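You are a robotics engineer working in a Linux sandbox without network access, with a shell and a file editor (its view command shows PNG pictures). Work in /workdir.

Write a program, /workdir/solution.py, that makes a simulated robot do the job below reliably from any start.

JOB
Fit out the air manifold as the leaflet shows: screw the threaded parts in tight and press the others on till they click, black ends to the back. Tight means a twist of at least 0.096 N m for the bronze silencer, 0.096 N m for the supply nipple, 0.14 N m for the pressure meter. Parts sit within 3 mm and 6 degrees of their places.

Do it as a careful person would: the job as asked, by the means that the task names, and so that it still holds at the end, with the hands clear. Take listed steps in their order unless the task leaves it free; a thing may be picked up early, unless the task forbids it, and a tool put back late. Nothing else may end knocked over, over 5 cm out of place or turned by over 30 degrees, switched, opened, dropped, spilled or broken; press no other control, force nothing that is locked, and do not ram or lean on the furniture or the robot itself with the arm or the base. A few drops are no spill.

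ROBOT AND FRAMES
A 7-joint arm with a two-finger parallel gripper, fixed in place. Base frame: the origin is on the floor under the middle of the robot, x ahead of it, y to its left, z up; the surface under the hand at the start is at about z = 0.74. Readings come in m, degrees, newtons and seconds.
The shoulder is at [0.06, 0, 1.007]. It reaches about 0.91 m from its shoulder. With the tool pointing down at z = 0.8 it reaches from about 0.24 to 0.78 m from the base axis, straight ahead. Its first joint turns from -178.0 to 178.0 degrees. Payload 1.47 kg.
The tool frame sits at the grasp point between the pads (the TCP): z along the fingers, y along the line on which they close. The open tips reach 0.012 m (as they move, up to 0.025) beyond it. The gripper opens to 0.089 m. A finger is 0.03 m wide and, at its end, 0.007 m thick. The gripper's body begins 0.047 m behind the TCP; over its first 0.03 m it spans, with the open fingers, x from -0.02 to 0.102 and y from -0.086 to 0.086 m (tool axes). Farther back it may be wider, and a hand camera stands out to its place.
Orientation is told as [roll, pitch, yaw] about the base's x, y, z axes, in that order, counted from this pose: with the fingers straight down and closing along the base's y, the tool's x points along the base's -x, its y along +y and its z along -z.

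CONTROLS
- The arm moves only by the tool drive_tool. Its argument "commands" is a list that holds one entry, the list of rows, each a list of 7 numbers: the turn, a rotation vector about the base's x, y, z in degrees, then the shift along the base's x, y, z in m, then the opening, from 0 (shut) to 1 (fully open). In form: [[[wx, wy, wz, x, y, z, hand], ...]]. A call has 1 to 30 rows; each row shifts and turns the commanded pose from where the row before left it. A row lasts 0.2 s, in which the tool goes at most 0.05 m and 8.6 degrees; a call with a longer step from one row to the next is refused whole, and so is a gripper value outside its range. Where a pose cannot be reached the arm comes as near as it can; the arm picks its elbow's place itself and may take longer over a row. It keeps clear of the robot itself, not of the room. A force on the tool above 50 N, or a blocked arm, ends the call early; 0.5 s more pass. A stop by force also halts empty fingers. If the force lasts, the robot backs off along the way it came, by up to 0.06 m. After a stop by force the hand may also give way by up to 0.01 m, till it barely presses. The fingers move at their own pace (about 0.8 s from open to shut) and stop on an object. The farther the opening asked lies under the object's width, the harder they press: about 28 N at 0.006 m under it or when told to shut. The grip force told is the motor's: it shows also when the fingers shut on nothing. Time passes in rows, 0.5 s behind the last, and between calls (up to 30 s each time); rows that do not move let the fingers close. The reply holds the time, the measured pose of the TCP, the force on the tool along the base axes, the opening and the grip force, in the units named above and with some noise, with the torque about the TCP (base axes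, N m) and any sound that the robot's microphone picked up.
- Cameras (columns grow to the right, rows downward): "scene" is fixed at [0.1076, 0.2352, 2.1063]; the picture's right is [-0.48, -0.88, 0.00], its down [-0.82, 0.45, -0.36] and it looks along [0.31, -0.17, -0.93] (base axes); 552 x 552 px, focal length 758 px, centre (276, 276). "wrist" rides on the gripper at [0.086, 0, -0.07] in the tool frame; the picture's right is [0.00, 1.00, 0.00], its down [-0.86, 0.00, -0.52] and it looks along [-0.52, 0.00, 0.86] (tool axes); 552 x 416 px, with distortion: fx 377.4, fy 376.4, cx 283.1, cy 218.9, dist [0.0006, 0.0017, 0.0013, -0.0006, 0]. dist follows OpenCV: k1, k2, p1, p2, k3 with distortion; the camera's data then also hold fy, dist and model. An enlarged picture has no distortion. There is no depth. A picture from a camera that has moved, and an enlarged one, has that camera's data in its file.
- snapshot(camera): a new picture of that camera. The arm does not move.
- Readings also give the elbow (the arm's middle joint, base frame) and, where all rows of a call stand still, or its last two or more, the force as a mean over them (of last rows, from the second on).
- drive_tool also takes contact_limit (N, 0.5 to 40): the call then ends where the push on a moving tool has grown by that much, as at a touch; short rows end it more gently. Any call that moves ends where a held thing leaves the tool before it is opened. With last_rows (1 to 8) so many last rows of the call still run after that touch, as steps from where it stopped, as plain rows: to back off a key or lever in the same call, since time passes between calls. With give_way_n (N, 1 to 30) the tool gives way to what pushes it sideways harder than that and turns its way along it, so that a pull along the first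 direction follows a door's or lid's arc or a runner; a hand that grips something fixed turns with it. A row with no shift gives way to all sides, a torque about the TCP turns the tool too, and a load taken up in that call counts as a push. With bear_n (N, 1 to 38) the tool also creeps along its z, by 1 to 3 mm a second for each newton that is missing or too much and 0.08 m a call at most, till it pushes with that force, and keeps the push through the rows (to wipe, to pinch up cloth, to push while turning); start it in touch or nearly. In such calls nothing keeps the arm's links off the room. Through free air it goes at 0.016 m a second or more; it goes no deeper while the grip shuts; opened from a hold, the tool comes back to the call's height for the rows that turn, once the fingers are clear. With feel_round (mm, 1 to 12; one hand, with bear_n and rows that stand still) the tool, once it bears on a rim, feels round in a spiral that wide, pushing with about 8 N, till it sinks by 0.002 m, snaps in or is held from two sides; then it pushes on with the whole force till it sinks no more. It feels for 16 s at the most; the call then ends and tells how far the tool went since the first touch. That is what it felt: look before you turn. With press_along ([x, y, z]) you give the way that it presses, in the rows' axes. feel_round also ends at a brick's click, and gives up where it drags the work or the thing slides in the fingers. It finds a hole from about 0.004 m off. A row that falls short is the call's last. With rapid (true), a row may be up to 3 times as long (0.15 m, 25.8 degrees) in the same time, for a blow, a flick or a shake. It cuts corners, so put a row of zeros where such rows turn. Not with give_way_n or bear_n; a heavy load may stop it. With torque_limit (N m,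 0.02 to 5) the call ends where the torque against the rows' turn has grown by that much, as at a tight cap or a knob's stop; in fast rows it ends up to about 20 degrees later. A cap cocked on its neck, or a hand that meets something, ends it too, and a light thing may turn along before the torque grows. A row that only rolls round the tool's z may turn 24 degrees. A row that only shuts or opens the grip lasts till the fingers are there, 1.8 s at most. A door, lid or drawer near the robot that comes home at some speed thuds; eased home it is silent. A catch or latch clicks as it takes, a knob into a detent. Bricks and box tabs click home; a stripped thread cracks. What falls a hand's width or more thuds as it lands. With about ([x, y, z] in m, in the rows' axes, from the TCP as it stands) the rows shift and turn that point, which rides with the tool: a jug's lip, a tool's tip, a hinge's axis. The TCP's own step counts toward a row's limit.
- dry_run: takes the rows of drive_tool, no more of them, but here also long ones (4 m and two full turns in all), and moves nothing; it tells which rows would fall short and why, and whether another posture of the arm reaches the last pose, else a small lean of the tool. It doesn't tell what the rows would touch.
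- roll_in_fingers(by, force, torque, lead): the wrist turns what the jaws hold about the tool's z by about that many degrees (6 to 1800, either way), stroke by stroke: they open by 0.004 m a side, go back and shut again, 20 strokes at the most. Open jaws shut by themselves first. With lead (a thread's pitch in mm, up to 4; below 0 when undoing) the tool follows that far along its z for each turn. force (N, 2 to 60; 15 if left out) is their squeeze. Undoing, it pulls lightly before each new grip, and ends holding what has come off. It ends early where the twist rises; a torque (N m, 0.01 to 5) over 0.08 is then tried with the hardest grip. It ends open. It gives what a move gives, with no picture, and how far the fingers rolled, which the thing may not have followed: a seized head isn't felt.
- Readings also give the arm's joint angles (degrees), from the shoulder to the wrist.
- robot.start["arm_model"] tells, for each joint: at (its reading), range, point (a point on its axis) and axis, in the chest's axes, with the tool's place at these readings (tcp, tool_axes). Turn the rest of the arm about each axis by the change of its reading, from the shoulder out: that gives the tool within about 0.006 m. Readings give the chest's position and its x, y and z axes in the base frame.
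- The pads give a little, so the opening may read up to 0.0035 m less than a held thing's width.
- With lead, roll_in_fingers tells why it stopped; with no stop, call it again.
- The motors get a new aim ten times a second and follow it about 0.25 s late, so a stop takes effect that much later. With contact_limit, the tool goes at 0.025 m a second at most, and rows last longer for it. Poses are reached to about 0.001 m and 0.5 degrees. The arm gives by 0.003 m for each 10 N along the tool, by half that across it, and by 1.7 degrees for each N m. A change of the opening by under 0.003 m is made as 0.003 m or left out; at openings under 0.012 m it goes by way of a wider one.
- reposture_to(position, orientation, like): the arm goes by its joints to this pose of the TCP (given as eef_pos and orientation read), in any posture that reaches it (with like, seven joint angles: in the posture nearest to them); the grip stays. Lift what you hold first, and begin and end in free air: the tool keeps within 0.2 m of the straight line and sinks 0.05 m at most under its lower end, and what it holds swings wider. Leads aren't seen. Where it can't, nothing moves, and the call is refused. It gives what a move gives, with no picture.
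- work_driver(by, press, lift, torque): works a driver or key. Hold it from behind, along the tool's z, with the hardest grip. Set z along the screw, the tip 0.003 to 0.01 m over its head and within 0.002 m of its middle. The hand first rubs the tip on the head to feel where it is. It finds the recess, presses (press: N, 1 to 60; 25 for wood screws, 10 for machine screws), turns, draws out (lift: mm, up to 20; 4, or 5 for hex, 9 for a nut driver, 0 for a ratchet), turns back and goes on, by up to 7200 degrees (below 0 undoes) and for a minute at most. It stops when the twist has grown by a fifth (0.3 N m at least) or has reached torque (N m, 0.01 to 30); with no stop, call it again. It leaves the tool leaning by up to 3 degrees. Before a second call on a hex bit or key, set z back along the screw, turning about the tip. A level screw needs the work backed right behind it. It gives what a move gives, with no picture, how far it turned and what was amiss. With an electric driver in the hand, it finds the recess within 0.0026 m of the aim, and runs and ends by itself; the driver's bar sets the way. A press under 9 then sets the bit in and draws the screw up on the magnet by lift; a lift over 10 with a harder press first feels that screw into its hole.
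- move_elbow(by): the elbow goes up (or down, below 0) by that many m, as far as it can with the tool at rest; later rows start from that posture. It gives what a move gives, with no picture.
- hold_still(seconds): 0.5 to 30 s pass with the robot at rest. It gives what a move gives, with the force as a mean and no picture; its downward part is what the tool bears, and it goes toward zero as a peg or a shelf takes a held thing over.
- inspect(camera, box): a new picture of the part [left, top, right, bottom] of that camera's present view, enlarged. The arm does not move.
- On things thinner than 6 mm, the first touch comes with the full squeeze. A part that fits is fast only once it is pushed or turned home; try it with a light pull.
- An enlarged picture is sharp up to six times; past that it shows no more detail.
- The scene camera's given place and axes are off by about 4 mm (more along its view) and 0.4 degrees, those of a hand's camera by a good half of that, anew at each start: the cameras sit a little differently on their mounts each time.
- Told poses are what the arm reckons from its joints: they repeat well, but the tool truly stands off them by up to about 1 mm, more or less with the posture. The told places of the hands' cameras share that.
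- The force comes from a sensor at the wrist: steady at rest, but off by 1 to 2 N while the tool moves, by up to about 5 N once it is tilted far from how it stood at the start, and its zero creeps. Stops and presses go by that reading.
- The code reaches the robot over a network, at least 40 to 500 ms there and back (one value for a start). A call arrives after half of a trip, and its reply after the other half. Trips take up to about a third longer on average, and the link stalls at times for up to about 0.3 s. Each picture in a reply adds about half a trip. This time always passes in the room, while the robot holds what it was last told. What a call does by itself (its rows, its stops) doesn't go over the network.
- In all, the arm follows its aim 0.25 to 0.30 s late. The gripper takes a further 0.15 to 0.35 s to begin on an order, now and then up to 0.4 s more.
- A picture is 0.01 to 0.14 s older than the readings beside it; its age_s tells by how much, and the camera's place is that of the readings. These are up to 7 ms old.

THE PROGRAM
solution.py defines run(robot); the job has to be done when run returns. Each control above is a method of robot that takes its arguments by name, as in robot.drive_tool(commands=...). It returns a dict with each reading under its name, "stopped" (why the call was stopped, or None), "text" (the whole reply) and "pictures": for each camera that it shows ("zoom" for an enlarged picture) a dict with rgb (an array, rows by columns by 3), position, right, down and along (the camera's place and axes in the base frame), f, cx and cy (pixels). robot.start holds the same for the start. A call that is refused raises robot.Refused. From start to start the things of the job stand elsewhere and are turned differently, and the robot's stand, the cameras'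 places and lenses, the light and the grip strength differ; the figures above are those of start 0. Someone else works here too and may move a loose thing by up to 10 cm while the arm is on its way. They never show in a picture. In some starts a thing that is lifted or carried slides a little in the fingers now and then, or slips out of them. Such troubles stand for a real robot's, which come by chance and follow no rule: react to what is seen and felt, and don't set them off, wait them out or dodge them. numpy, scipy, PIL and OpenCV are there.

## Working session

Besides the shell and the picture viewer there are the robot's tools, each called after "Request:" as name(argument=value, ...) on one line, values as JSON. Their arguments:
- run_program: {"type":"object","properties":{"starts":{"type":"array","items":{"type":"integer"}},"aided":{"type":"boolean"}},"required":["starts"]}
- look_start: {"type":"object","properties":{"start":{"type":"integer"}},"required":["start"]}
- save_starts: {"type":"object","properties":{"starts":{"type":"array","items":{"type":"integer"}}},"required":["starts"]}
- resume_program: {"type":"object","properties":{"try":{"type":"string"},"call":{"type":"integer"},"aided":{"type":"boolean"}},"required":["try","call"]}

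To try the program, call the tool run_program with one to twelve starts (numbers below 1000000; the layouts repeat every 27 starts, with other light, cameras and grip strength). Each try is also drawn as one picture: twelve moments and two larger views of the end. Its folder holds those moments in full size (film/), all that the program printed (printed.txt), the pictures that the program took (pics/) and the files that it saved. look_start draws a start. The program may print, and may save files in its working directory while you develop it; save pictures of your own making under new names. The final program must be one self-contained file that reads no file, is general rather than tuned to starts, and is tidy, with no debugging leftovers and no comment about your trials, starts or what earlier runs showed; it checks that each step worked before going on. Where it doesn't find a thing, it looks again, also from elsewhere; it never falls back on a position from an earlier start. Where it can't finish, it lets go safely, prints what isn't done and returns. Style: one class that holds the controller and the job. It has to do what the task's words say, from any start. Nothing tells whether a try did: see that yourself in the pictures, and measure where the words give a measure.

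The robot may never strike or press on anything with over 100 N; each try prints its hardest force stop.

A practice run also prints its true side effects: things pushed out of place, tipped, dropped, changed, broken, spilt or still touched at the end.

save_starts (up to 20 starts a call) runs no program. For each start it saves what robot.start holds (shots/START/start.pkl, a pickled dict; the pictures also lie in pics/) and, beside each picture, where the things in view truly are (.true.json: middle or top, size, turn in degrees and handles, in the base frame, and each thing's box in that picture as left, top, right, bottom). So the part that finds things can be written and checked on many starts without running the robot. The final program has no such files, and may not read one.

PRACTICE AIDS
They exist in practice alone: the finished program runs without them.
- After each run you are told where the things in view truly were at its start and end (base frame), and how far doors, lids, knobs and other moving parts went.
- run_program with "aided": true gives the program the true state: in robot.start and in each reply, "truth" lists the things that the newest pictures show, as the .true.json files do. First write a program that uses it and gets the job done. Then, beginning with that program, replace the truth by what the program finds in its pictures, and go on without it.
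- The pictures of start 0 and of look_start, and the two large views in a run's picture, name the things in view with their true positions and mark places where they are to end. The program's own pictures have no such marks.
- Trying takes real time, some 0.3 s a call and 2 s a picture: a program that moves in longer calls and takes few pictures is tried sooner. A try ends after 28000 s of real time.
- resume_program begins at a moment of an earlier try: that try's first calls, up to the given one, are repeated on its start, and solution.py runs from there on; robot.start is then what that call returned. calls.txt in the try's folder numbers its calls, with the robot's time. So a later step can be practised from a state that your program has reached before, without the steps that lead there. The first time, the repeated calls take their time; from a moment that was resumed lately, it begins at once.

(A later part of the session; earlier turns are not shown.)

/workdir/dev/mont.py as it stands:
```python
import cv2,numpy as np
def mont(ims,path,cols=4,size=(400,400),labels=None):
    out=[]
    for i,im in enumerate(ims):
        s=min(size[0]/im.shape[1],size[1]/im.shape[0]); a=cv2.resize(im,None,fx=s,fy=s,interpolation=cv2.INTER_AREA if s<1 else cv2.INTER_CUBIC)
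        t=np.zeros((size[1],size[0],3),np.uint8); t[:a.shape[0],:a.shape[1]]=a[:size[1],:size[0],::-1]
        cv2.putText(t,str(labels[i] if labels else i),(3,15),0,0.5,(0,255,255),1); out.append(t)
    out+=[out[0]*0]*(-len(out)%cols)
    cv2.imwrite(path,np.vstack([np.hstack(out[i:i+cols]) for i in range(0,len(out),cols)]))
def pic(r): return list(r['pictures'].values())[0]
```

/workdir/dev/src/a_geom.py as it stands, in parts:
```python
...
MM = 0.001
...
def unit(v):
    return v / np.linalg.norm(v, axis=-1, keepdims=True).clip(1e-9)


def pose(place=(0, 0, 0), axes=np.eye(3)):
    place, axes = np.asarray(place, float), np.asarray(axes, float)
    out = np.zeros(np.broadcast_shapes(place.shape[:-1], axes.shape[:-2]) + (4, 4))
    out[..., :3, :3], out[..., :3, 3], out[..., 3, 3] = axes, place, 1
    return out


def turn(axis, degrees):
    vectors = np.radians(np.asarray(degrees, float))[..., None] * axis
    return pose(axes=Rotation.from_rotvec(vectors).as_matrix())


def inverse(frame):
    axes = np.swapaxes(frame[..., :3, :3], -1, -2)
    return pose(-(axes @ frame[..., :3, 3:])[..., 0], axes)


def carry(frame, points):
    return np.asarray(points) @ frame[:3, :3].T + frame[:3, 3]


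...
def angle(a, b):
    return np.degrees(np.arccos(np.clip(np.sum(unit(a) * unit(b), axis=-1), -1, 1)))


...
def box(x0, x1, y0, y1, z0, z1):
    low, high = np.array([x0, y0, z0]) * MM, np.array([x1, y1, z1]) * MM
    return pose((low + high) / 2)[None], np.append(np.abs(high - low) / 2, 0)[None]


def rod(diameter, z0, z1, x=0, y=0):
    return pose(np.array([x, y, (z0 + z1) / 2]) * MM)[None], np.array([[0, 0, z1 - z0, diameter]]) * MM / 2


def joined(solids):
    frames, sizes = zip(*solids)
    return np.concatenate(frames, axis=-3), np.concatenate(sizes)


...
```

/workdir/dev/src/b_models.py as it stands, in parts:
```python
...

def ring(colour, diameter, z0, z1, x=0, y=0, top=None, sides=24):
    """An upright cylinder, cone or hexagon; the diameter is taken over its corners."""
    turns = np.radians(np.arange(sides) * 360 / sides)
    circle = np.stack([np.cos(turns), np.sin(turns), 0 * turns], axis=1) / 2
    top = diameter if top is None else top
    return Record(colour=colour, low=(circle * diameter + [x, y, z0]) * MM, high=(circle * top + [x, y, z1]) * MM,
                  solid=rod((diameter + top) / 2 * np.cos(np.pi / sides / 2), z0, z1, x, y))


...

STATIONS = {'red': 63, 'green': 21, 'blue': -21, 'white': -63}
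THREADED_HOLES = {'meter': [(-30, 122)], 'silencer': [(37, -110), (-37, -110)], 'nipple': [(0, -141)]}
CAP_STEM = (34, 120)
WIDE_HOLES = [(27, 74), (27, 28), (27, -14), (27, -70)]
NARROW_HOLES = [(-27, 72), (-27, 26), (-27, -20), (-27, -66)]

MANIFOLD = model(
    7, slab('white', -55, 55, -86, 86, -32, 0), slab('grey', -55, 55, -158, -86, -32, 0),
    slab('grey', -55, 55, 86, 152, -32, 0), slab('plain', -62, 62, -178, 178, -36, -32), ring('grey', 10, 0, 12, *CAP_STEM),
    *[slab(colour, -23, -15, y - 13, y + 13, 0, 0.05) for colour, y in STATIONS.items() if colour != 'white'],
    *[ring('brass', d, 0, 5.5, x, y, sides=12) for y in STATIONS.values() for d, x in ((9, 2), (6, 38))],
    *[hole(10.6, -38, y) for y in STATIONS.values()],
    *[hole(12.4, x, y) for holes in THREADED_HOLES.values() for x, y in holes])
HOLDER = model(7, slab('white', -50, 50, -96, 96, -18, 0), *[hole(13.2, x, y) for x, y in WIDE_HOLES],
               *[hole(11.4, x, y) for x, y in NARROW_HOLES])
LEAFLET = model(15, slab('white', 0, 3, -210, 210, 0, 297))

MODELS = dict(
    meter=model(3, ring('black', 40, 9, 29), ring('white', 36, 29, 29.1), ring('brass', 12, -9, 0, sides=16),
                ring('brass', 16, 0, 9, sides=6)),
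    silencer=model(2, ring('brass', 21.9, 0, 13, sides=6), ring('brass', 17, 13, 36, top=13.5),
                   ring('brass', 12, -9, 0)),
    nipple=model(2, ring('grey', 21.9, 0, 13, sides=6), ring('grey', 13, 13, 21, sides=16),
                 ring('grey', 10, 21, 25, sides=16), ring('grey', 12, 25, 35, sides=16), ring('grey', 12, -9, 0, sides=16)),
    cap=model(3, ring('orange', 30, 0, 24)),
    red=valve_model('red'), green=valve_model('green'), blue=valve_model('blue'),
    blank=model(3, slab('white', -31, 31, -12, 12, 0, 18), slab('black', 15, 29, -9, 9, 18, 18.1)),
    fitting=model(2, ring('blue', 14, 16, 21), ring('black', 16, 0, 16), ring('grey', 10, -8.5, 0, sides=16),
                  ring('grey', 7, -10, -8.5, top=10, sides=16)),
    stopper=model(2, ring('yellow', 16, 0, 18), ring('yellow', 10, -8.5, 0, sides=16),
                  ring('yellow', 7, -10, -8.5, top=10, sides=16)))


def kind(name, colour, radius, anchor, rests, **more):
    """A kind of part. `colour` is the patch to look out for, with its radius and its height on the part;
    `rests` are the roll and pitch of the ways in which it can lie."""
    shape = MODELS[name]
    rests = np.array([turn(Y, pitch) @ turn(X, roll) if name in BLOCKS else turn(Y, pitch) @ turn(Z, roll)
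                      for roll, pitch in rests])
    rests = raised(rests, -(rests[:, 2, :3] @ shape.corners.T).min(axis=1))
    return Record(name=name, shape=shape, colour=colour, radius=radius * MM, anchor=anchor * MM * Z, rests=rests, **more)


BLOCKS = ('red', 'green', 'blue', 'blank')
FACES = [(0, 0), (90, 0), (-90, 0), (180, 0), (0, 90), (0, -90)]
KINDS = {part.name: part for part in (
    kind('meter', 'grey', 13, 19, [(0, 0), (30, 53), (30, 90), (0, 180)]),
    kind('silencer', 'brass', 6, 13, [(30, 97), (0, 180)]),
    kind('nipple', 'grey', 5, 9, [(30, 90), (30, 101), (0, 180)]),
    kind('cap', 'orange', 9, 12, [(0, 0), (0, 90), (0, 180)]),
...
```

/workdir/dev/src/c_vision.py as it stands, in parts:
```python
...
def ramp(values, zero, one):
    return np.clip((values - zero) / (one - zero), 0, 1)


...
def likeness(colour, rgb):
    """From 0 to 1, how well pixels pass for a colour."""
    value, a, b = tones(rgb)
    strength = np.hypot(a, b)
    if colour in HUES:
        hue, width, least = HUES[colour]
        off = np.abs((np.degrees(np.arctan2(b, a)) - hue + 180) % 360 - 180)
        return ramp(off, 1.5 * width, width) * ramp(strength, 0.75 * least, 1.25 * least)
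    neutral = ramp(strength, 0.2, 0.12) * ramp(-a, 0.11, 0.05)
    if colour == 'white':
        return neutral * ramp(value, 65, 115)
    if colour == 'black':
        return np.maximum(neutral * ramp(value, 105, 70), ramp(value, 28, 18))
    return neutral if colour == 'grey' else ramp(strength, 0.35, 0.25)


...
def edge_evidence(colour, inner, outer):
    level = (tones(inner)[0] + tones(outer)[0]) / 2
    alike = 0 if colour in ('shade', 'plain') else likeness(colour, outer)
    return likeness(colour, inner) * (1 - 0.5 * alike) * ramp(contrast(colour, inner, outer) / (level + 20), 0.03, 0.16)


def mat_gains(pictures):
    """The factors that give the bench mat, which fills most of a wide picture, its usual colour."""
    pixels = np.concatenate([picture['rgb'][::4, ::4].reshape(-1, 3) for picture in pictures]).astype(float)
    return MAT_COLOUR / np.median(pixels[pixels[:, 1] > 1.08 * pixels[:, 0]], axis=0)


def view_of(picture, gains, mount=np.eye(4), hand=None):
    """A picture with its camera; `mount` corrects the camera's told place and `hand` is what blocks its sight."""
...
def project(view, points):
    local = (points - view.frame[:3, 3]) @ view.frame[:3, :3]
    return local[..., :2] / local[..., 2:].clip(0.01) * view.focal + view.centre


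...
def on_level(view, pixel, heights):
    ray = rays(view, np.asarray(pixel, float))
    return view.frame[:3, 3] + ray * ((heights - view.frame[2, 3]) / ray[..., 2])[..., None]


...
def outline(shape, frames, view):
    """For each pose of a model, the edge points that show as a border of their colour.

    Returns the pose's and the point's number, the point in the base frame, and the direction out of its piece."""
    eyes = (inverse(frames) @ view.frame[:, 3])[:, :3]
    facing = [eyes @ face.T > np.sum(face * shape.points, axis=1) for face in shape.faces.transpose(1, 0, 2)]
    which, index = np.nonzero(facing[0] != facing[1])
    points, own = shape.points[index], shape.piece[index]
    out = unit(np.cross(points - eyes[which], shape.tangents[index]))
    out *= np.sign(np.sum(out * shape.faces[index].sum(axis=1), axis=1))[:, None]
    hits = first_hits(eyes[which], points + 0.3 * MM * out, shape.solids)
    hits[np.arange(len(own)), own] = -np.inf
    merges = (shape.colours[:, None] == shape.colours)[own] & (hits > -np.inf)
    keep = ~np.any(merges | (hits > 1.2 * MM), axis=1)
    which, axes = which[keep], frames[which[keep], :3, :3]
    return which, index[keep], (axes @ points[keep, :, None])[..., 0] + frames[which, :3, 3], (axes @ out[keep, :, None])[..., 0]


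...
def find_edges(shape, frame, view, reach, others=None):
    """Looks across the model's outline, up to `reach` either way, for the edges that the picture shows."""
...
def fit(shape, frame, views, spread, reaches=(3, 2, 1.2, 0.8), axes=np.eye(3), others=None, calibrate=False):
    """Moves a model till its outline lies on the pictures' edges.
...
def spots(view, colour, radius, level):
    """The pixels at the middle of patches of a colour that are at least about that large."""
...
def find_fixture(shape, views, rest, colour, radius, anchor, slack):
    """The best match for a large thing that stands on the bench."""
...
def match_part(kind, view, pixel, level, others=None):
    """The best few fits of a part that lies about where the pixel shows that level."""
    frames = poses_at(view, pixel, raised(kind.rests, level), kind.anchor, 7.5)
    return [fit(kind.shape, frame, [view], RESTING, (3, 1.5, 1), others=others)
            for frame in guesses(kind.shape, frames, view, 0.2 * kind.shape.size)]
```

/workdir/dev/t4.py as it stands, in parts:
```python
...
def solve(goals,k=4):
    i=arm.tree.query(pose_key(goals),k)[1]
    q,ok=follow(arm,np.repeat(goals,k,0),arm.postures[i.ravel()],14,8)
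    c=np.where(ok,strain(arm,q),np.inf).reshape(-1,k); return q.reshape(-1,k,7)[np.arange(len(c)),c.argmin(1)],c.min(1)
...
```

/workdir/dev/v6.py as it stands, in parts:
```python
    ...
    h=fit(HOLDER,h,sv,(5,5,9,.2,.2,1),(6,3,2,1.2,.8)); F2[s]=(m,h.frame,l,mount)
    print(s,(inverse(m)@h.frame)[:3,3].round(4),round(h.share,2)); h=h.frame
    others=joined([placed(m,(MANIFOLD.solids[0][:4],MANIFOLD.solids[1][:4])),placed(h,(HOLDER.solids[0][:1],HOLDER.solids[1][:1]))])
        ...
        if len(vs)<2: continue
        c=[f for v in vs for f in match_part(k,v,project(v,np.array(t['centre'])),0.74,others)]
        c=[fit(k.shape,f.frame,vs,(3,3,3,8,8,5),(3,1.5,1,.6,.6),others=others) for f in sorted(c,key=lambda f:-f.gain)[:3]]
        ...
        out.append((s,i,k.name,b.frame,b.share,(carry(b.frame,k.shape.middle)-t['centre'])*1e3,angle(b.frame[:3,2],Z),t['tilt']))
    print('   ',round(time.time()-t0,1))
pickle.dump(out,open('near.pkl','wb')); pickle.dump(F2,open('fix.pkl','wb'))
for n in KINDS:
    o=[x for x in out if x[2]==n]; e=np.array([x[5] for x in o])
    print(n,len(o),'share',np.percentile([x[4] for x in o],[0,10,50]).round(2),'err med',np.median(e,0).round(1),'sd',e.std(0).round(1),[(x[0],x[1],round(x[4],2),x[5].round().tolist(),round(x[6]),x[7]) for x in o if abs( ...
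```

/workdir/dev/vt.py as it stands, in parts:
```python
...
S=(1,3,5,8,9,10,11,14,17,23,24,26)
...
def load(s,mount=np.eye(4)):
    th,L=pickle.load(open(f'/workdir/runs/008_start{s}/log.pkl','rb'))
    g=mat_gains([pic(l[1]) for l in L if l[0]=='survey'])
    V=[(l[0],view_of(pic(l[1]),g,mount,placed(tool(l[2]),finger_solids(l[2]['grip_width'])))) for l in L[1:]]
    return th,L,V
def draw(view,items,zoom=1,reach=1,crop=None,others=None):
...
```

View /workdir/tmp/a.png

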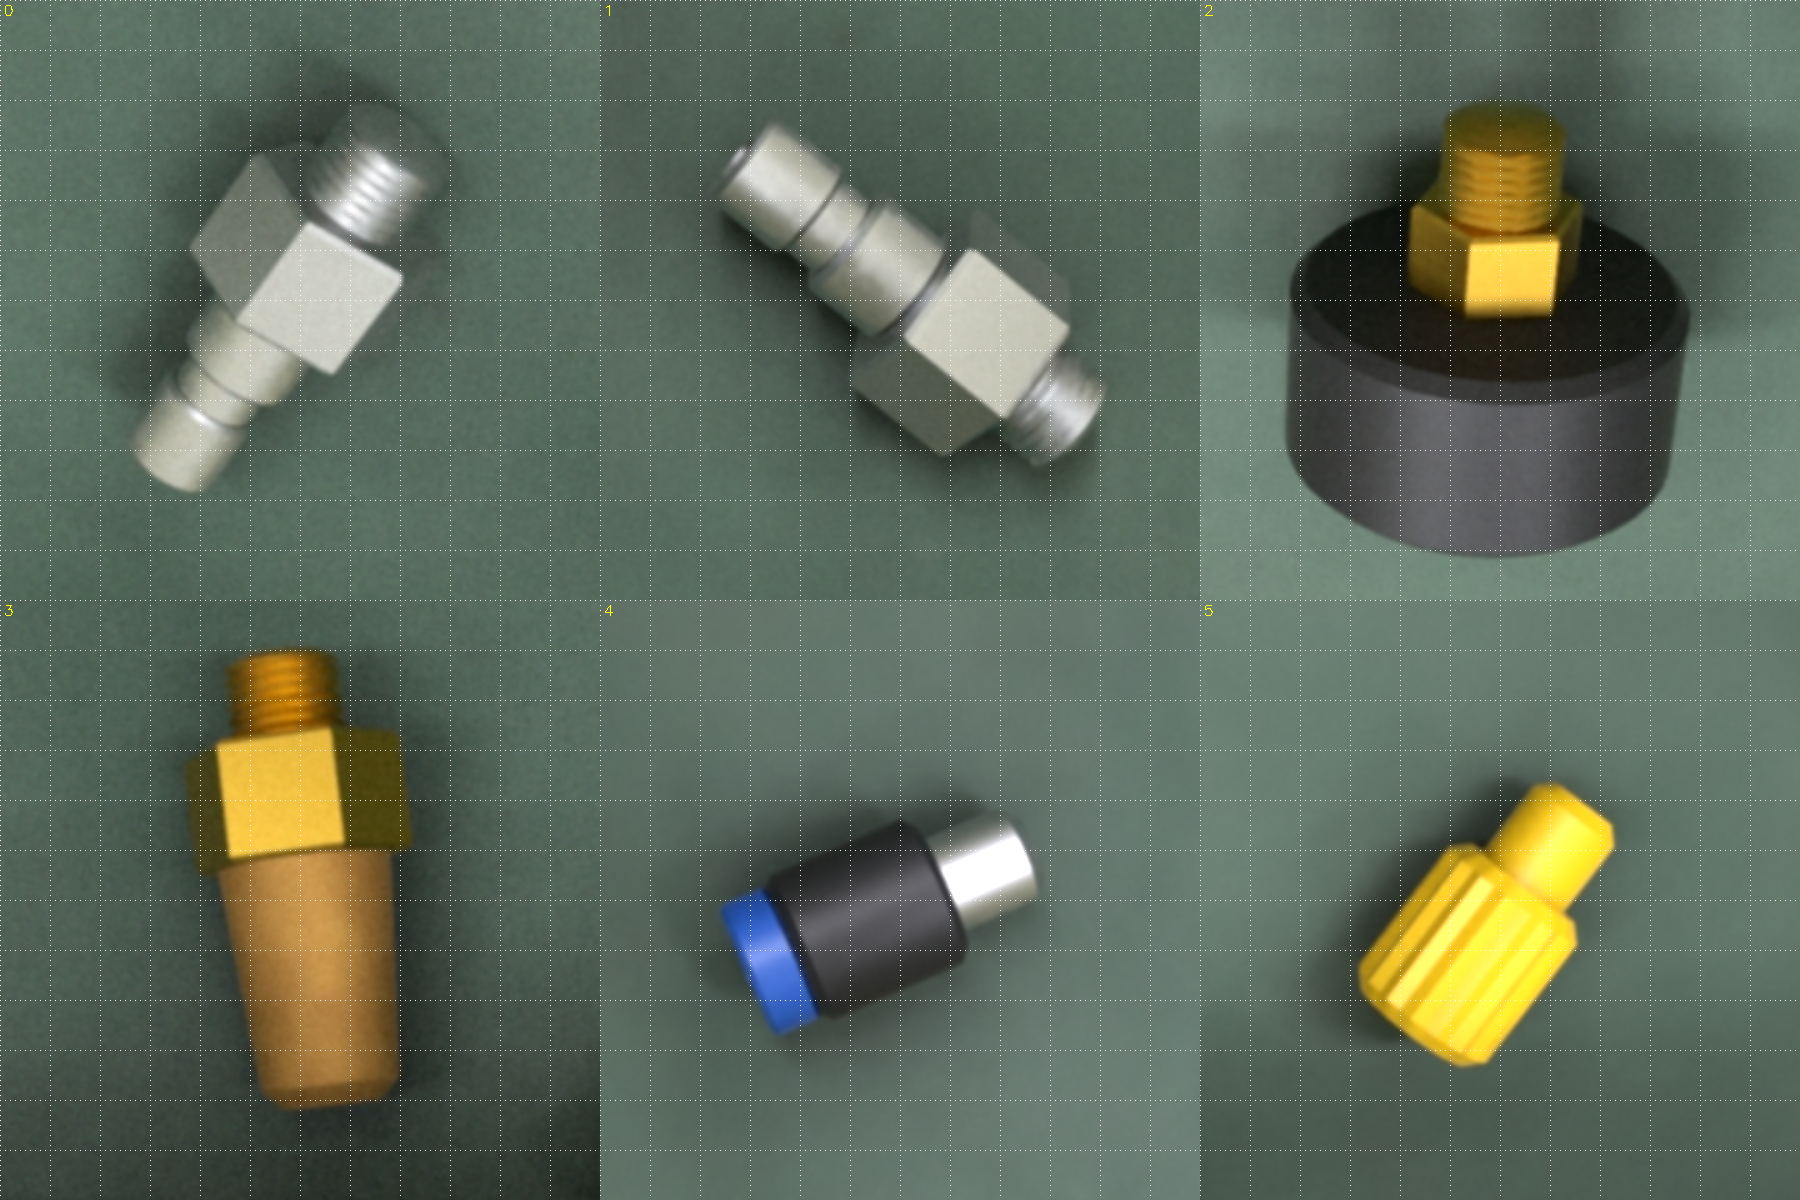

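```bash
cd /workdir/dev; python - <<'E'
p='src/b_models.py'; s=open(p).read()
a=s.index('def ring('); b=s.index('STATIONS =')
s=s[:a]+'''def turned(colour, diameters, heights, x=0, y=0, sides=20):
    """A convex piece round an upright axis; the diameters are taken over its corners."""
    diameters, heights = np.broadcast_arrays(diameters, heights)
    turns = np.arange(sides) * 2 * np.pi / sides
    circle = np.stack([np.cos(turns), np.sin(turns), 0 * turns], axis=1) / 2
    mean = np.average(diameters[1:] + diameters[:-1], weights=np.diff(heights)) / 2
    return Record(colour=colour, rings=np.array([circle * d + [x, y, z] for d, z in zip(diameters, heights)]) * MM,
                  solid=rod(mean * np.cos(np.pi / sides / 2), heights[0], heights[-1], x, y))


def slab(colour, x0, x1, y0, y1, z0, z1):
    rings = np.array([[[x0, y0, z], [x1, y0, z], [x1, y1, z], [x0, y1, z]] for z in (z0, z1)]) * MM
    return Record(colour=colour, rings=rings, solid=box(x0, x1, y0, y1, z0, z1))


def hole(diameter, x, y, z=0):
    return turned('shade', diameter, (z - 0.05, z + 0.05), x, y, sides=16)


def model(spacing, *pieces):
    """Points along the edges of convex pieces, each with its direction and the two faces that meet there."""
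    samples = []
    for number, piece in enumerate(pieces):
        rings, onward = piece.rings, np.roll(piece.rings, -1, axis=1)
        sides = unit(np.cross(unit(onward - rings)[1:], unit(np.diff(rings, axis=0))))
        up = np.broadcast_to(Z, sides[:1].shape)
        for edges in ((rings, onward, np.concatenate([-up, sides]), np.concatenate([sides, up])),
                      (rings[:-1], rings[1:], sides, np.roll(sides, 1, axis=1))):
            for a, b, face, other in zip(*(part.reshape(-1, 3) for part in edges)):
                length = np.linalg.norm(b - a)
                count = int(length / (spacing * MM) + 1) * (length > 0.4 * MM)
                samples += [[*(a + (b - a) * (k + 0.5) / count), *unit(b - a), *face, *other, length / count, number]
                            for k in range(count)]
    samples = np.array(samples)
    corners = np.concatenate([piece.rings.reshape(-1, 3) for piece in pieces])
    numbers = samples[:, 13].astype(int)
    creased = np.array([piece.colour == 'metal' and piece.rings.shape[1] <= 6 for piece in pieces])
    return Record(points=samples[:, :3], tangents=samples[:, 3:6], faces=samples[:, 6:12].reshape(-1, 2, 3),
                  lengths=samples[:, 12], piece=numbers, creased=creased[numbers], corners=corners,
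                  colours=np.array([piece.colour for piece in pieces]), solids=joined(p.solid for p in pieces),
                  middle=(corners.min(axis=0) + corners.max(axis=0)) / 2, size=np.ptp(corners, axis=0).max())


'''+s[b:]
a=s.index('MANIFOLD = model('); b=s.index('def kind(')
s=s[:a]+'''MANIFOLD = model(
    7, slab('white', -55, 55, -86, 86, -32, 0), slab('metal', -55, 55, -158, -86, -32, 0),
    slab('metal', -55, 55, 86, 152, -32, 0), slab('metal', -62, 62, -178, 178, -36, -32),
    turned('metal', 10, (0, 12), *CAP_STEM, sides=12),
    *[slab(colour, -23, -15, y - 13, y + 13, 0, 0.05) for colour, y in STATIONS.items() if colour != 'white'],
    *[turned('brass', d, (0, 5.5), x, y, sides=12) for y in STATIONS.values() for d, x in ((9, 2), (6, 38))],
    *[hole(10.6, -38, y) for y in STATIONS.values()],
    *[hole(12.4, x, y) for holes in THREADED_HOLES.values() for x, y in holes])
HOLDER = model(7, slab('white', -50, 50, -96, 96, -18, 0), *[hole(13.2, x, y) for x, y in WIDE_HOLES],
               *[hole(11.4, x, y) for x, y in NARROW_HOLES])
LEAFLET = model(15, slab('white', 0, 3, -210, 210, 0, 310))


def thread(colour):
    return turned(colour, (10, 11.6, 11.6), (-9, -8, 0), sides=16)


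def stem(colour):
    return turned(colour, (7, 10, 10), (-10, -8.5, 0), sides=16)


def valve_model(colour):
    return model(3.5, slab(colour, -31, 31, -12, 12, 0, 30), slab('black', 7, 31, -11, 11, 30, 50),
                 slab('white', -19, 19, 12, 12.1, 14, 25), slab('white', -19, 19, -12.1, -12, 14, 25),
                 turned('yellow', 6, (30, 32), x=-19, sides=8))


MODELS = dict(
    meter=model(3, turned('black', (37, 40, 40, 37), (8, 9.5, 27.5, 29), sides=28), turned('white', 36, (29, 29.1), sides=28),
                turned('brass', 15, (0, 8), sides=12), thread('brass')),
    silencer=model(2, turned('brass', 21.9, (0, 12), sides=6), turned('brass', (17, 14, 11), (12, 34.5, 36)), thread('brass')),
    nipple=model(2, turned('metal', 21.9, (0, 12), sides=6), turned('metal', 13, (12, 21), sides=16),
                 turned('metal', 10, (21, 25), sides=16), turned('metal', (12, 12, 10), (25, 34, 35), sides=16), thread('metal')),
    cap=model(3, turned('orange', (27, 29.6, 29.6, 27), (0, 1.5, 22.5, 24), sides=24), hole(11, 0, 0)),
    red=valve_model('red'), green=valve_model('green'), blue=valve_model('blue'),
    blank=model(3, slab('metal', -31, 31, -12, 12, 0, 18), slab('black', 15, 28, -9, 9, 18, 18.1),
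                hole(9.6, -18, 0), hole(6.6, 18, 0)),
    fitting=model(2, turned('black', (14.4, 16, 16, 14.4), (0, 0.8, 16.2, 17)), turned('blue', 14, (17, 21)), stem('metal')),
    stopper=model(2, turned('yellow', (13.6, 15.8, 15.8, 13.6), (0, 1.2, 16.8, 18)), stem('yellow')))


'''+s[b:]
s=s.replace("[(30, 90), (30, 101), (0, 180)]","[(30, 90), (0, 180)]")
open(p,'w').write(s)
p='src/c_vision.py'; s=open(p).read()
s=s.replace("    return neutral if colour == 'grey' else ramp(strength, 0.35, 0.25)","    return neutral if colour == 'grey' else np.maximum(neutral, 0.6 * ramp(strength, 0.4, 0.3))")
s=s.replace("colour in ('shade', 'plain')","colour in ('shade', 'metal')")
s=s.replace("""    which, index = np.nonzero(facing[0] != facing[1])
""","""    crease = facing[0] & facing[1] & shape.creased
    which, index = np.nonzero((facing[0] != facing[1]) | crease)
""")
s=s.replace("""    out *= np.sign(np.sum(out * shape.faces[index].sum(axis=1), axis=1))[:, None]
""","""    out[np.sum(out * shape.faces[index].sum(axis=1), axis=1) < 0] *= -1
""")
s=s.replace("(hits > -np.inf)\n","(hits > -np.inf) & ~shape.creased[index, None]\n")
open(p,'w').write(s)
p='v6.py'; s=open(p).read()
s=s.replace("c=[f for v in vs for f in match_part(k,v,project(v,np.array(t['centre'])),0.74,others)]","c=[f for v in vs for u in sorted(spots(v,k.colour,k.radius,0.75),key=lambda u:np.linalg.norm(u-project(v,np.array(t['centre']))))[:2] if np.linalg.norm(on_level(v,u,np.array(t['centre'][2]))-t['centre'])<0.03 for f in match_part(k,v,u,0.74,others)]\n        if not c: print('none',s,i,k.name); continue")
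s=s.replace("print(s,(inverse(m)@h.frame)[:3,3].round(4),round(h.share,2)); ","").replace("    print('   ',round(time.time()-t0,1))\n","")
s=s.replace("(x[0],x[1],round(x[4],2),x[5].round().tolist(),round(x[6]),x[7])","f'{x[0]}:{x[1]} {x[4]:.2f} {x[5].round().astype(int)} {x[6]:.0f}/{x[7]}'").replace("np.abs(x[5]).max()>2","np.abs(x[5]-[1,-.5,0]).max()>2.5")
open(p,'w').write(s)
E
python v6.py 2>&1 | cut -c1-500
```

```text
none 24 11 meter
meter 9 share [0.49 0.56 0.76] err med [ 0.7 -0.1  0.9] sd [1.2 1.1 0.6] ['5:11 0.76 [-2  0  1] 1/0']
silencer 21 share [0.58 0.67 0.88] err med [ 1.3 -0.4  0. ] sd [1.2 0.8 1. ] ['8:9 0.95 [ 3  1 -3] 97/97', '9:8 0.67 [ 2  0 -2] 91/77']
nipple 9 share [0.37 0.44 0.57] err med [ 0.9 -0.8 -0.2] sd [0.9 1.4 0.7] ['10:10 0.57 [-1  3  0] 91/90']
cap 12 share [0.68 0.79 0.9 ] err med [ 0.9 -0.6 -1. ] sd [0.9 1.1 0.6] ['8:12 0.68 [ 1 -1 -1] 6/0', '10:12 0.87 [-1  2 -2] 1/0']
red 12 share [0.32 0.55 0.64] err med [ 0.6 -0.   0.4] sd [1.8 3.9 5.9] ['10:0 0.59 [0 2 0] 88/90', '17:0 0.64 [1 0 1] 86/90', '23:0 0.32 [-5 13 22] 86/90']
green 10 share [0.33 0.54 0.66] err med [ 1.2 -0.8  0.2] sd [1.4 4.6 6.1] ['24:1 0.33 [  5 -16  20] 87/90']
blue 12 share [0.24 0.55 0.66] err med [ 1.1 -0.6  0.6] sd [7.4 2.9 6.4] ['10:2 0.24 [-25   9  23] 159/90']
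blank 11 share [0.72 0.72 0.86] err med [ 1.1 -0.7 -0.2] sd [0.7 1.2 0.7] []
fitting 35 share [0.5  0.54 0.65] err med [ 0.9 -0.  -0.2] sd [2.  5.1 2.6] ['5:4 0.67 [-2  1 -2] 87/90', '5:5 0.61 [-2  1  1] 90/90', '8:6 0.56 [ 11  29 -15] 90/0', '10:5 0.56 [ 0  3 -2] 91/90', '24:4 0.56 [ 1  0 -1] 95/90']
stopper 12 share [0.63 0.73 0.98] err med [ 1.1 -0.6  0.5] sd [1.1 1.1 1. ] ['5:7 0.99 [-2  0  1] 91/90']
```

```bash
cd /workdir/dev; cat > v8.py <<'E'
from vt import *
F=pickle.load(open('fix.pkl','rb')); near=pickle.load(open('near.pkl','rb'))
def valve(c): return (lambda p:model(3.5, slab(c,-p.L,p.L,-p.W,p.W,0,p.H), slab('black',p.c0,p.c1,-p.cw,p.cw,p.H,p.cH),slab('white',p.l0,p.l1,p.W,p.W+.1,p.lz0,p.lz1),slab('white',p.l0,p.l1,-p.W-.1,-p.W,p.lz0,p.lz1),turned('yellow',6,(p.H,p.H+2),x=p.bx,sides=8)),dict(L=31.01,W=12.01,H=30.01,c0=7.01,c1=30.5,cw=11.01,cH=50.01,l0=-19.01,l1=19.01,lz0=14.01,lz1=25.02,bx=-19))
th_=lambda c,p:turned(c,(p.td0,p.td,p.td),(p.t0,p.t0+1,0),sides=16); T=dict(td0=10,td=11.6,t0=-9)
st_=lambda c,p:turned(c,(p.td0,p.td,p.td),(p.t0,p.t0+1.5,0),sides=16); ST=dict(td0=7,td=10,t0=-10)
B=dict(red=valve('red'),green=valve('green'),blue=valve('blue'),
 meter=(lambda p:model(3,turned('black',(p.d0,p.d,p.d,p.d0),(p.z0,p.z0+1.5,p.z1-1.51,p.z1),sides=28),turned('white',p.dial,(p.z1,p.z1+.1),sides=28),turned('brass',15,(0,p.z0),sides=12),thread('brass')),dict(d0=37,d=40,z0=8.01,z1=29,dial=36)),
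 silencer=(lambda p:model(2,turned('brass',p.hex,(0,p.h),sides=6),turned('brass',(p.d0,p.d1,p.d2),(p.h,p.z-1.5,p.z)),th_('brass',p)),dict(hex=21.9,h=12.01,d0=17,d1=14,d2=11,z=36,**T)),
 nipple=(lambda p:model(2,turned('metal',p.hex,(0,p.h),sides=6),turned('metal',p.d0,(p.h,p.z0),sides=16),turned('metal',p.d1,(p.z0,p.z1),sides=16),turned('metal',(p.d2,p.d2,p.d2-2),(p.z1,p.z-1,p.z),sides=16),th_('metal',p)),dict(hex=21.9,h=12.01,d0=13,z0=21,d1=10,z1=25.01,d2=12,z=35,**T)),
 cap=(lambda p:model(3,turned('orange',(p.d0,p.d,p.d,p.d1),(0,1.5,p.z-1.5,p.z),sides=24),hole(11,0,0)),dict(d0=27,d=29.6,d1=27,z=24.01)),
 blank=(lambda p:model(3,slab('metal',-p.L,p.L,-p.W,p.W,0,p.H),slab('black',p.x0,p.x1,-p.w,p.w,p.H,p.H+.1)),dict(L=31.01,W=12.01,H=18.01,x0=15,x1=28,w=9.01)),
 fitting=(lambda p:model(2,turned('black',(p.d0,p.d,p.d,p.d0),(0,.8,p.h-.8,p.h)),turned('blue',p.r,(p.h,p.z)),st_('metal',p)),dict(d0=14.4,d=16,h=17,r=14,z=21.01,**ST)),
 stopper=(lambda p:model(2,turned('yellow',(p.d0,p.d,p.d,p.d1),(0,1.2,p.z-1.2,p.z)),st_('yellow',p)),dict(d0=13.6,d=15.8,d1=13.6,z=18,**ST)))
VV={}
for s in S:
    th,L,V=load(s,F[s][3])
    for o in near:
        if o[0]==s and o[2] in sys.argv[1] and np.abs(o[5]).max()<3.5: VV.setdefault(o[2],[]).append([o[3],[v for g,v in V if g==('near',o[1])],F[s][0][2,3]-.036])
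for n,items in VV.items():
    items=items[:14]
    b,p=B[n]; keys=list(p); p0=np.array([p[k] for k in keys],float); x=p0.copy()
    mk=lambda x:b(Record(**dict(zip(keys,x))))
    for it,reach in enumerate((2,1.5,1,.7,.6,.6)):
        sh=mk(x); D=np.stack([(mk(x+1e-6*e).points-sh.points)/1e-6 for e in np.eye(len(x))],-1)
        H=np.eye(len(x))/1.5**2; g=(p0-x)/1.5**2; shares=[]
        for item in items:
            fr,vs,tz=item
            r=fit(sh,fr,vs,(2,2,2,4,4,4),(reach,reach)); fr=item[0]=r.frame
            rows=[];y=[];w=[]
            for j,v in enumerate(vs):
                v2=Record(**vars(v)); r=fit(sh,fr,[v],(.5,.5,.5,.1,.1,.1),(reach,)); shares.append(r.share)
                e=find_edges(sh,r.frame,v,reach*MM); off=e.offsets+e.out@(r.frame[:3,3]-fr[:3,3])
                A=np.zeros((len(off),12)); A[:,:3]=e.out; A[:,3:6]=np.cross(e.points-fr[:3,3],e.out); A[:,6+3*j:9+3*j]=e.out
                rows.append(np.hstack([np.einsum('ni,nik->nk',e.out@fr[:3,:3],D[e.index]),A])); y.append(off); w.append(e.merit/(1+(e.offsets/(2.5*e.pitch))**2)**2/(.3*MM)**2)
            A=np.vstack(rows);y=np.hstack(y);w=np.hstack(w); N=A.T@(A*w[:,None]); c=A.T@(w*y); k=len(x)
            N[k:,k:]+=np.diag(np.array([9e-3]*3+[.3]*3+[4e-4]*6)**-2.)
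            K=N[:k,k:]@np.linalg.inv(N[k:,k:]); H+=N[:k,:k]-K@N[k:,:k]; g+=c[:k]-K@c[k:]
        x+=np.linalg.solve(H,g)
    low=[(carry(i[0],sh.corners)[:,2].min()-i[2])*1e3 for i in items]
    print(n,' '.join(f'{k}={v:.2f}' for k,v in zip(keys,x)),'| share',np.percentile(shares,[0,50]).round(2),'low',np.median(low).round(2),np.std(low).round(2))
E
python v8.py "red green blue meter silencer nipple cap blank fitting stopper"
```

```text
red L=30.87 W=11.96 H=29.80 c0=5.35 c1=30.12 cw=10.51 cH=47.63 l0=-20.14 l1=20.08 lz0=13.40 lz1=24.56 bx=-19.61 | share [0.6  0.88] low 0.04 0.68
green L=30.87 W=12.02 H=29.77 c0=5.49 c1=30.09 cw=10.64 cH=47.54 l0=-20.19 l1=20.10 lz0=13.27 lz1=24.50 bx=-19.58 | share [0.75 0.93] low -0.06 0.48
blue L=30.92 W=11.92 H=29.88 c0=5.67 c1=29.99 cw=10.92 cH=47.48 l0=-20.13 l1=20.15 lz0=13.29 lz1=24.53 bx=-19.76 | share [0.52 0.85] low -0.21 0.84
blank L=30.96 W=11.96 H=17.78 x0=16.13 x1=27.91 w=9.88 | share [0.59 0.98] low 0.06 0.59
fitting d0=13.88 d=15.80 h=16.24 r=13.97 z=20.85 td0=8.83 td=10.18 t0=-8.96 | share [0.21 0.75] low 0.0 0.53
stopper d0=13.69 d=16.02 d1=13.48 z=17.71 td0=7.05 td=10.03 t0=-10.24 | share [0.26 1.  ] low 0.04 0.9Traceback (most recent call last):
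  File "/workdir/dev/v8.py", line 24, in <module>
    sh=mk(x); D=np.stack([(mk(x+1e-6*e).points-sh.points)/1e-6 for e in np.eye(len(x))],-1)
                           ~~~~~~~~~~~~~~~~~~~^~~~~~~~~~
ValueError: operands could not be broadcast together with shapes (654,3) (670,3) 
```

```bash
cd /workdir/dev; sed -i 's/x=p0.copy()/x=p0+np.random.default_rng(1).uniform(0,.02,len(p0))/' v8.py; python v8.py "meter silencer nipple cap"
cat > v9.py <<'E'
from vt import *
F=pickle.load(open('fix.pkl','rb'))
# manifold and holder residuals per piece; leaflet geometry
acc={}
for s in S:
    m,h,l,mount=F[s]; th,L,V=load(s,mount)
    for name,sh,fr in(('M',MANIFOLD,m),('H',HOLDER,h)):
        for t,v in V:
            if t!='fixture': continue
            r=fit(sh,fr,[v],(1,1,1,.1,.1,.1),(1.5,1))
            e=find_edges(sh,r.frame,v,1.5*MM)
            if not e or r.share<.6: continue
            o=e.out@fr[:3,:3]
            for k in set(sh.piece[e.index]):
                j=(sh.piece[e.index]==k)&(e.merit>.3)
                if sh.solids[1][k,:2].max()>.03:
                    for a,ax in enumerate('xy'):
                        for sg in(1,-1):
                            i=j&(o[:,a]*sg>.7)&(sh.points[e.index,2]>sh.solids[0][k,2,3])
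                            acc.setdefault((name,k,ax,sg),[]).extend((e.offsets/np.abs(o[:,a]))[i])
                else: acc.setdefault((name,k),[]).extend(np.c_[o[j,:2],np.ones(j.sum()),e.offsets[j]])
for k in sorted(acc,key=lambda k:(k[0],k[1])):
    a=np.array(acc[k]); sh=MANIFOLD if k[0]=='M' else HOLDER
    if len(k)==4: print(k[0],k[1],k[2],k[3],(np.median(a)*1e3).round(2) if len(a) else '',end=' | ')
    else: print('\n',k[0],(sh.solids[0][k[1],:2,3]*1e3).round(),(np.linalg.lstsq(a[:,:3],a[:,3])[0]*1e3).round(2),end='')
print()
for length in(297,305,315,325):
  for s in S[:5]:
    m,h,l,mount=F[s]; th,L,V=load(s,mount)
    if s==5: continue
    sh=model(15,slab('white',0,3,-210,210,0,length)); sv=[v for t,v in V if t in('survey','fixture')]
    sc=L[0][1]['pictures']['scene']; sc=view_of(sc,mat_gains([sc]))
    r=fit(sh,l,sv+[sc],(20,20,9,1,4,4),(20,12,8,5,3))
    print(length,s,round(r.share,2),r.frame[:3,3].round(3),angle(r.frame[:3,2],Z).round(1),end=' | ')
  print()
E
python v9.py
```

```text
silencer hex=21.98 h=11.29 d0=17.45 d1=13.52 d2=10.49 z=35.63 td0=9.75 td=11.40 t0=-9.06 | share [0.24 0.96] low -0.11 0.62
meter d0=36.95 d=39.90 z0=8.66 z1=28.74 dial=35.68 | share [0.17 0.82] low 1.08 0.43
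cap d0=27.00 d=29.95 d1=27.89 z=24.39 | share [0.4 1. ] low -1.62 0.59
nipple hex=22.10 h=12.29 d0=12.14 z0=20.84 d1=8.90 z1=25.96 d2=10.53 z=34.39 td0=11.10 td=11.59 t0=-8.81 | share [0.34 0.67] low -0.22 1.19
H 0 x 1 0.15 | H 0 x -1 0.1 | H 0 y 1 0.13 | H 0 y -1 0.07 | 
 H [27. 74.] [ 0.03 -0.02 -0.29]
 H [27. 28.] [ 0.01 -0.05 -0.19]
 H [ 27. -14.] [ 0.03 -0.07 -0.27]
 H [ 27. -70.] [ 0.02 -0.05 -0.26]
 H [-27.  72.] [ 0.03 -0.01 -0.33]
 H [-27.  26.] [ 0.03 -0.04 -0.31]
 H [-27. -20.] [ 0.02 -0.05 -0.3 ]
 H [-27. -66.] [ 0.02 -0.06 -0.28]M 0 x 1 0.08 | M 0 x -1 0.15 | M 0 y 1 0.05 | M 0 y -1 -0.08 | M 1 x 1 0.0 | M 1 x -1 -0.05 | M 1 y 1 0.03 | M 1 y -1 0.07 | M 2 x 1 -0.03 | M 2 x -1 -0.02 | M 2 y 1 0.1 | M 2 y -1 -0.02 | M 3 x 1 0.12 | M 3 x -1 -0.11 | M 3 y 1 -1.59 | M 3 y -1 1.67 | 
 M [-19.  63.] [ 0.    0.05 -0.23]
 M [-19.  21.] [ 0.   -0.03 -0.24]
 M [-19. -21.] [ 0.01 -0.08 -0.21]
 M [ 2. 63.] [ 0.05  0.09 -0.54]
 M [38. 63.] [ 0.16  0.03 -0.54]
 M [ 2. 21.] [ 0.05 -0.02 -0.57]
 M [38. 21.] [ 0.16 -0.08 -0.54]
 M [  2. -21.] [ 0.06 -0.08 -0.57]
 M [ 38. -21.] [ 0.12 -0.1  -0.52]
 M [  2. -63.] [ 0.06 -0.06 -0.55]
 M [ 38. -63.] [ 0.06 -0.05 -0.49]
 M [-38.  63.] [-0.01  0.01 -0.2 ]
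 M [-38.  21.] [-0.02 -0.04 -0.21]
 M [-38. -21.] [-0.01 -0.07 -0.21]
 M [-38. -63.] [-0.01 -0.07 -0.23]
 M [-30. 122.] [ 0.    0.11 -0.17]
 M [  37. -110.] [-0.01 -0.06 -0.22]
 M [ -37. -110.] [ 0.01 -0.03 -0.26]
 M [   0. -141.] [-0.   -0.06 -0.24]
297 1 0.54 [0.779 0.094 0.745] 31.3 | 297 3 0.63 [0.807 0.12  0.744] 29.2 | 297 8 0.76 [0.77  0.065 0.756] 30.0 | 297 9 0.81 [0.785 0.006 0.748] 32.6 | 
305 1 0.55 [0.783 0.094 0.737] 28.9 | 305 3 0.63 [0.807 0.12  0.744] 29.1 | 305 8 0.77 [0.778 0.064 0.744] 27.0 | 305 9 0.87 [0.786 0.006 0.746] 29.3 | 
315 1 0.52 [0.787 0.095 0.727] 26.1 | 315 3 0.63 [0.807 0.12  0.744] 29.3 | 315 8 0.75 [0.779 0.064 0.742] 23.7 | 315 9 0.83 [0.788 0.006 0.743] 25.7 | 
325 1 0.49 [0.789 0.096 0.722] 23.3 | 325 3 0.63 [0.807 0.12  0.744] 29.2 | 325 8 0.73 [0.779 0.065 0.741] 20.9 | 325 9 0.77 [0.789 0.007 0.742] 22.6 | 
```

```bash
cd /workdir/dev; python - <<'E'
p='src/b_models.py'; s=open(p).read()
s=s.replace("slab('metal', -62, 62, -178, 178, -36, -32)","slab('metal', -62, 62, -181, 175, -36, -32)")
s=s.replace("((9, 2), (6, 38))","((8.1, 2), (5.1, 38))").replace("hole(10.6, -38","hole(10.4, -38").replace("hole(12.4, x","hole(12.2, x").replace("hole(13.2, x","hole(12.9, x").replace("hole(11.4, x","hole(11, x")
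s=s.replace("-210, 210, 0, 310","-210, 210, 0, 305")
a=s.index('def thread('); b=s.index('def kind(')
s=s[:a]+'''def thread(colour):
    return turned(colour, (10, 11.5, 11.5), (-9, -8, 0), sides=16)


def valve_model(colour):
    return model(3.5, slab(colour, -31, 31, -12, 12, 0, 29.9), slab('black', 5.5, 30, -10.7, 10.7, 29.9, 47.6),
                 slab('white', -20.1, 20.1, 12, 12.1, 13.4, 24.6), slab('white', -20.1, 20.1, -12.1, -12, 13.4, 24.6),
                 turned('yellow', 6, (29.9, 32), x=-19.7, sides=8), turned('metal', 8, (47.6, 50), x=18, sides=8))


MODELS = dict(
    meter=model(3, turned('black', (37, 40, 40, 37), (9, 10.5, 27.6, 29.1), sides=28),
                turned('white', 35.7, (29.1, 29.2), sides=28), turned('brass', 15, (0, 9), sides=12), thread('brass')),
    silencer=model(2, turned('brass', 22, (0, 11.5), sides=6), turned('brass', (17.4, 13.6, 10.6), (11.5, 34.2, 35.7)),
                   thread('brass')),
    nipple=model(2, turned('metal', 22, (0, 12), sides=6), turned('metal', 12.5, (12, 21), sides=16),
                 turned('metal', 9.2, (21, 26), sides=16), turned('metal', (11, 11, 9), (26, 33.7, 34.7), sides=16),
                 thread('metal')),
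    cap=model(3, turned('orange', (29.8, 29.8, 26.4), (0, 21.8, 24), sides=24), hole(11, 0, 0)),
    red=valve_model('red'), green=valve_model('green'), blue=valve_model('blue'),
    blank=model(3, slab('metal', -31, 31, -12, 12, 0, 17.9), slab('black', 16, 28, -10, 10, 17.9, 18),
                hole(8.6, -18, 0), hole(5.6, 18, 0)),
    fitting=model(2, turned('black', (14, 15.9, 15.9, 14), (0, 1, 15.4, 16.4)), turned('blue', 14, (16.4, 21)),
                  turned('metal', (8.5, 10.1, 10.1), (-9.4, -8.2, 0), sides=16)),
    stopper=model(2, turned('yellow', (13.6, 16, 16, 13.6), (0, 1.2, 16.6, 17.8)),
                  turned('yellow', (7, 10, 10), (-10.2, -8.7, 0), sides=16)))


'''+s[b:]
open(p,'w').write(s)
E
cat > v10.py <<'E'
from vt import *
ims=[];lab=[]
for s in range(27):
    st=pickle.load(open(f'/workdir/shots/{s}/start.pkl','rb'))
    sc=st['pictures']['scene']; sc=view_of(sc,mat_gains([sc]))
    l=find_fixture(LEAFLET,[sc],pose([0,0,.74])@turn(Y,29),'white',90*MM,LEAFLET.middle,0.12)
    ims.append(draw(sc,[(LEAFLET,l.frame)],1,6)); lab.append(f'{s} {l.share:.2f} {l.gain:.2f}')
    for u in spots(sc,'white',.09,.87)[:4]: cv2.circle(ims[-1],tuple(map(int,u)),6,(255,0,0),-1)
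mont(ims,'/workdir/tmp/a.png',7,(276,276),lab)
E
python v10.py
```

```text
(no output)
```

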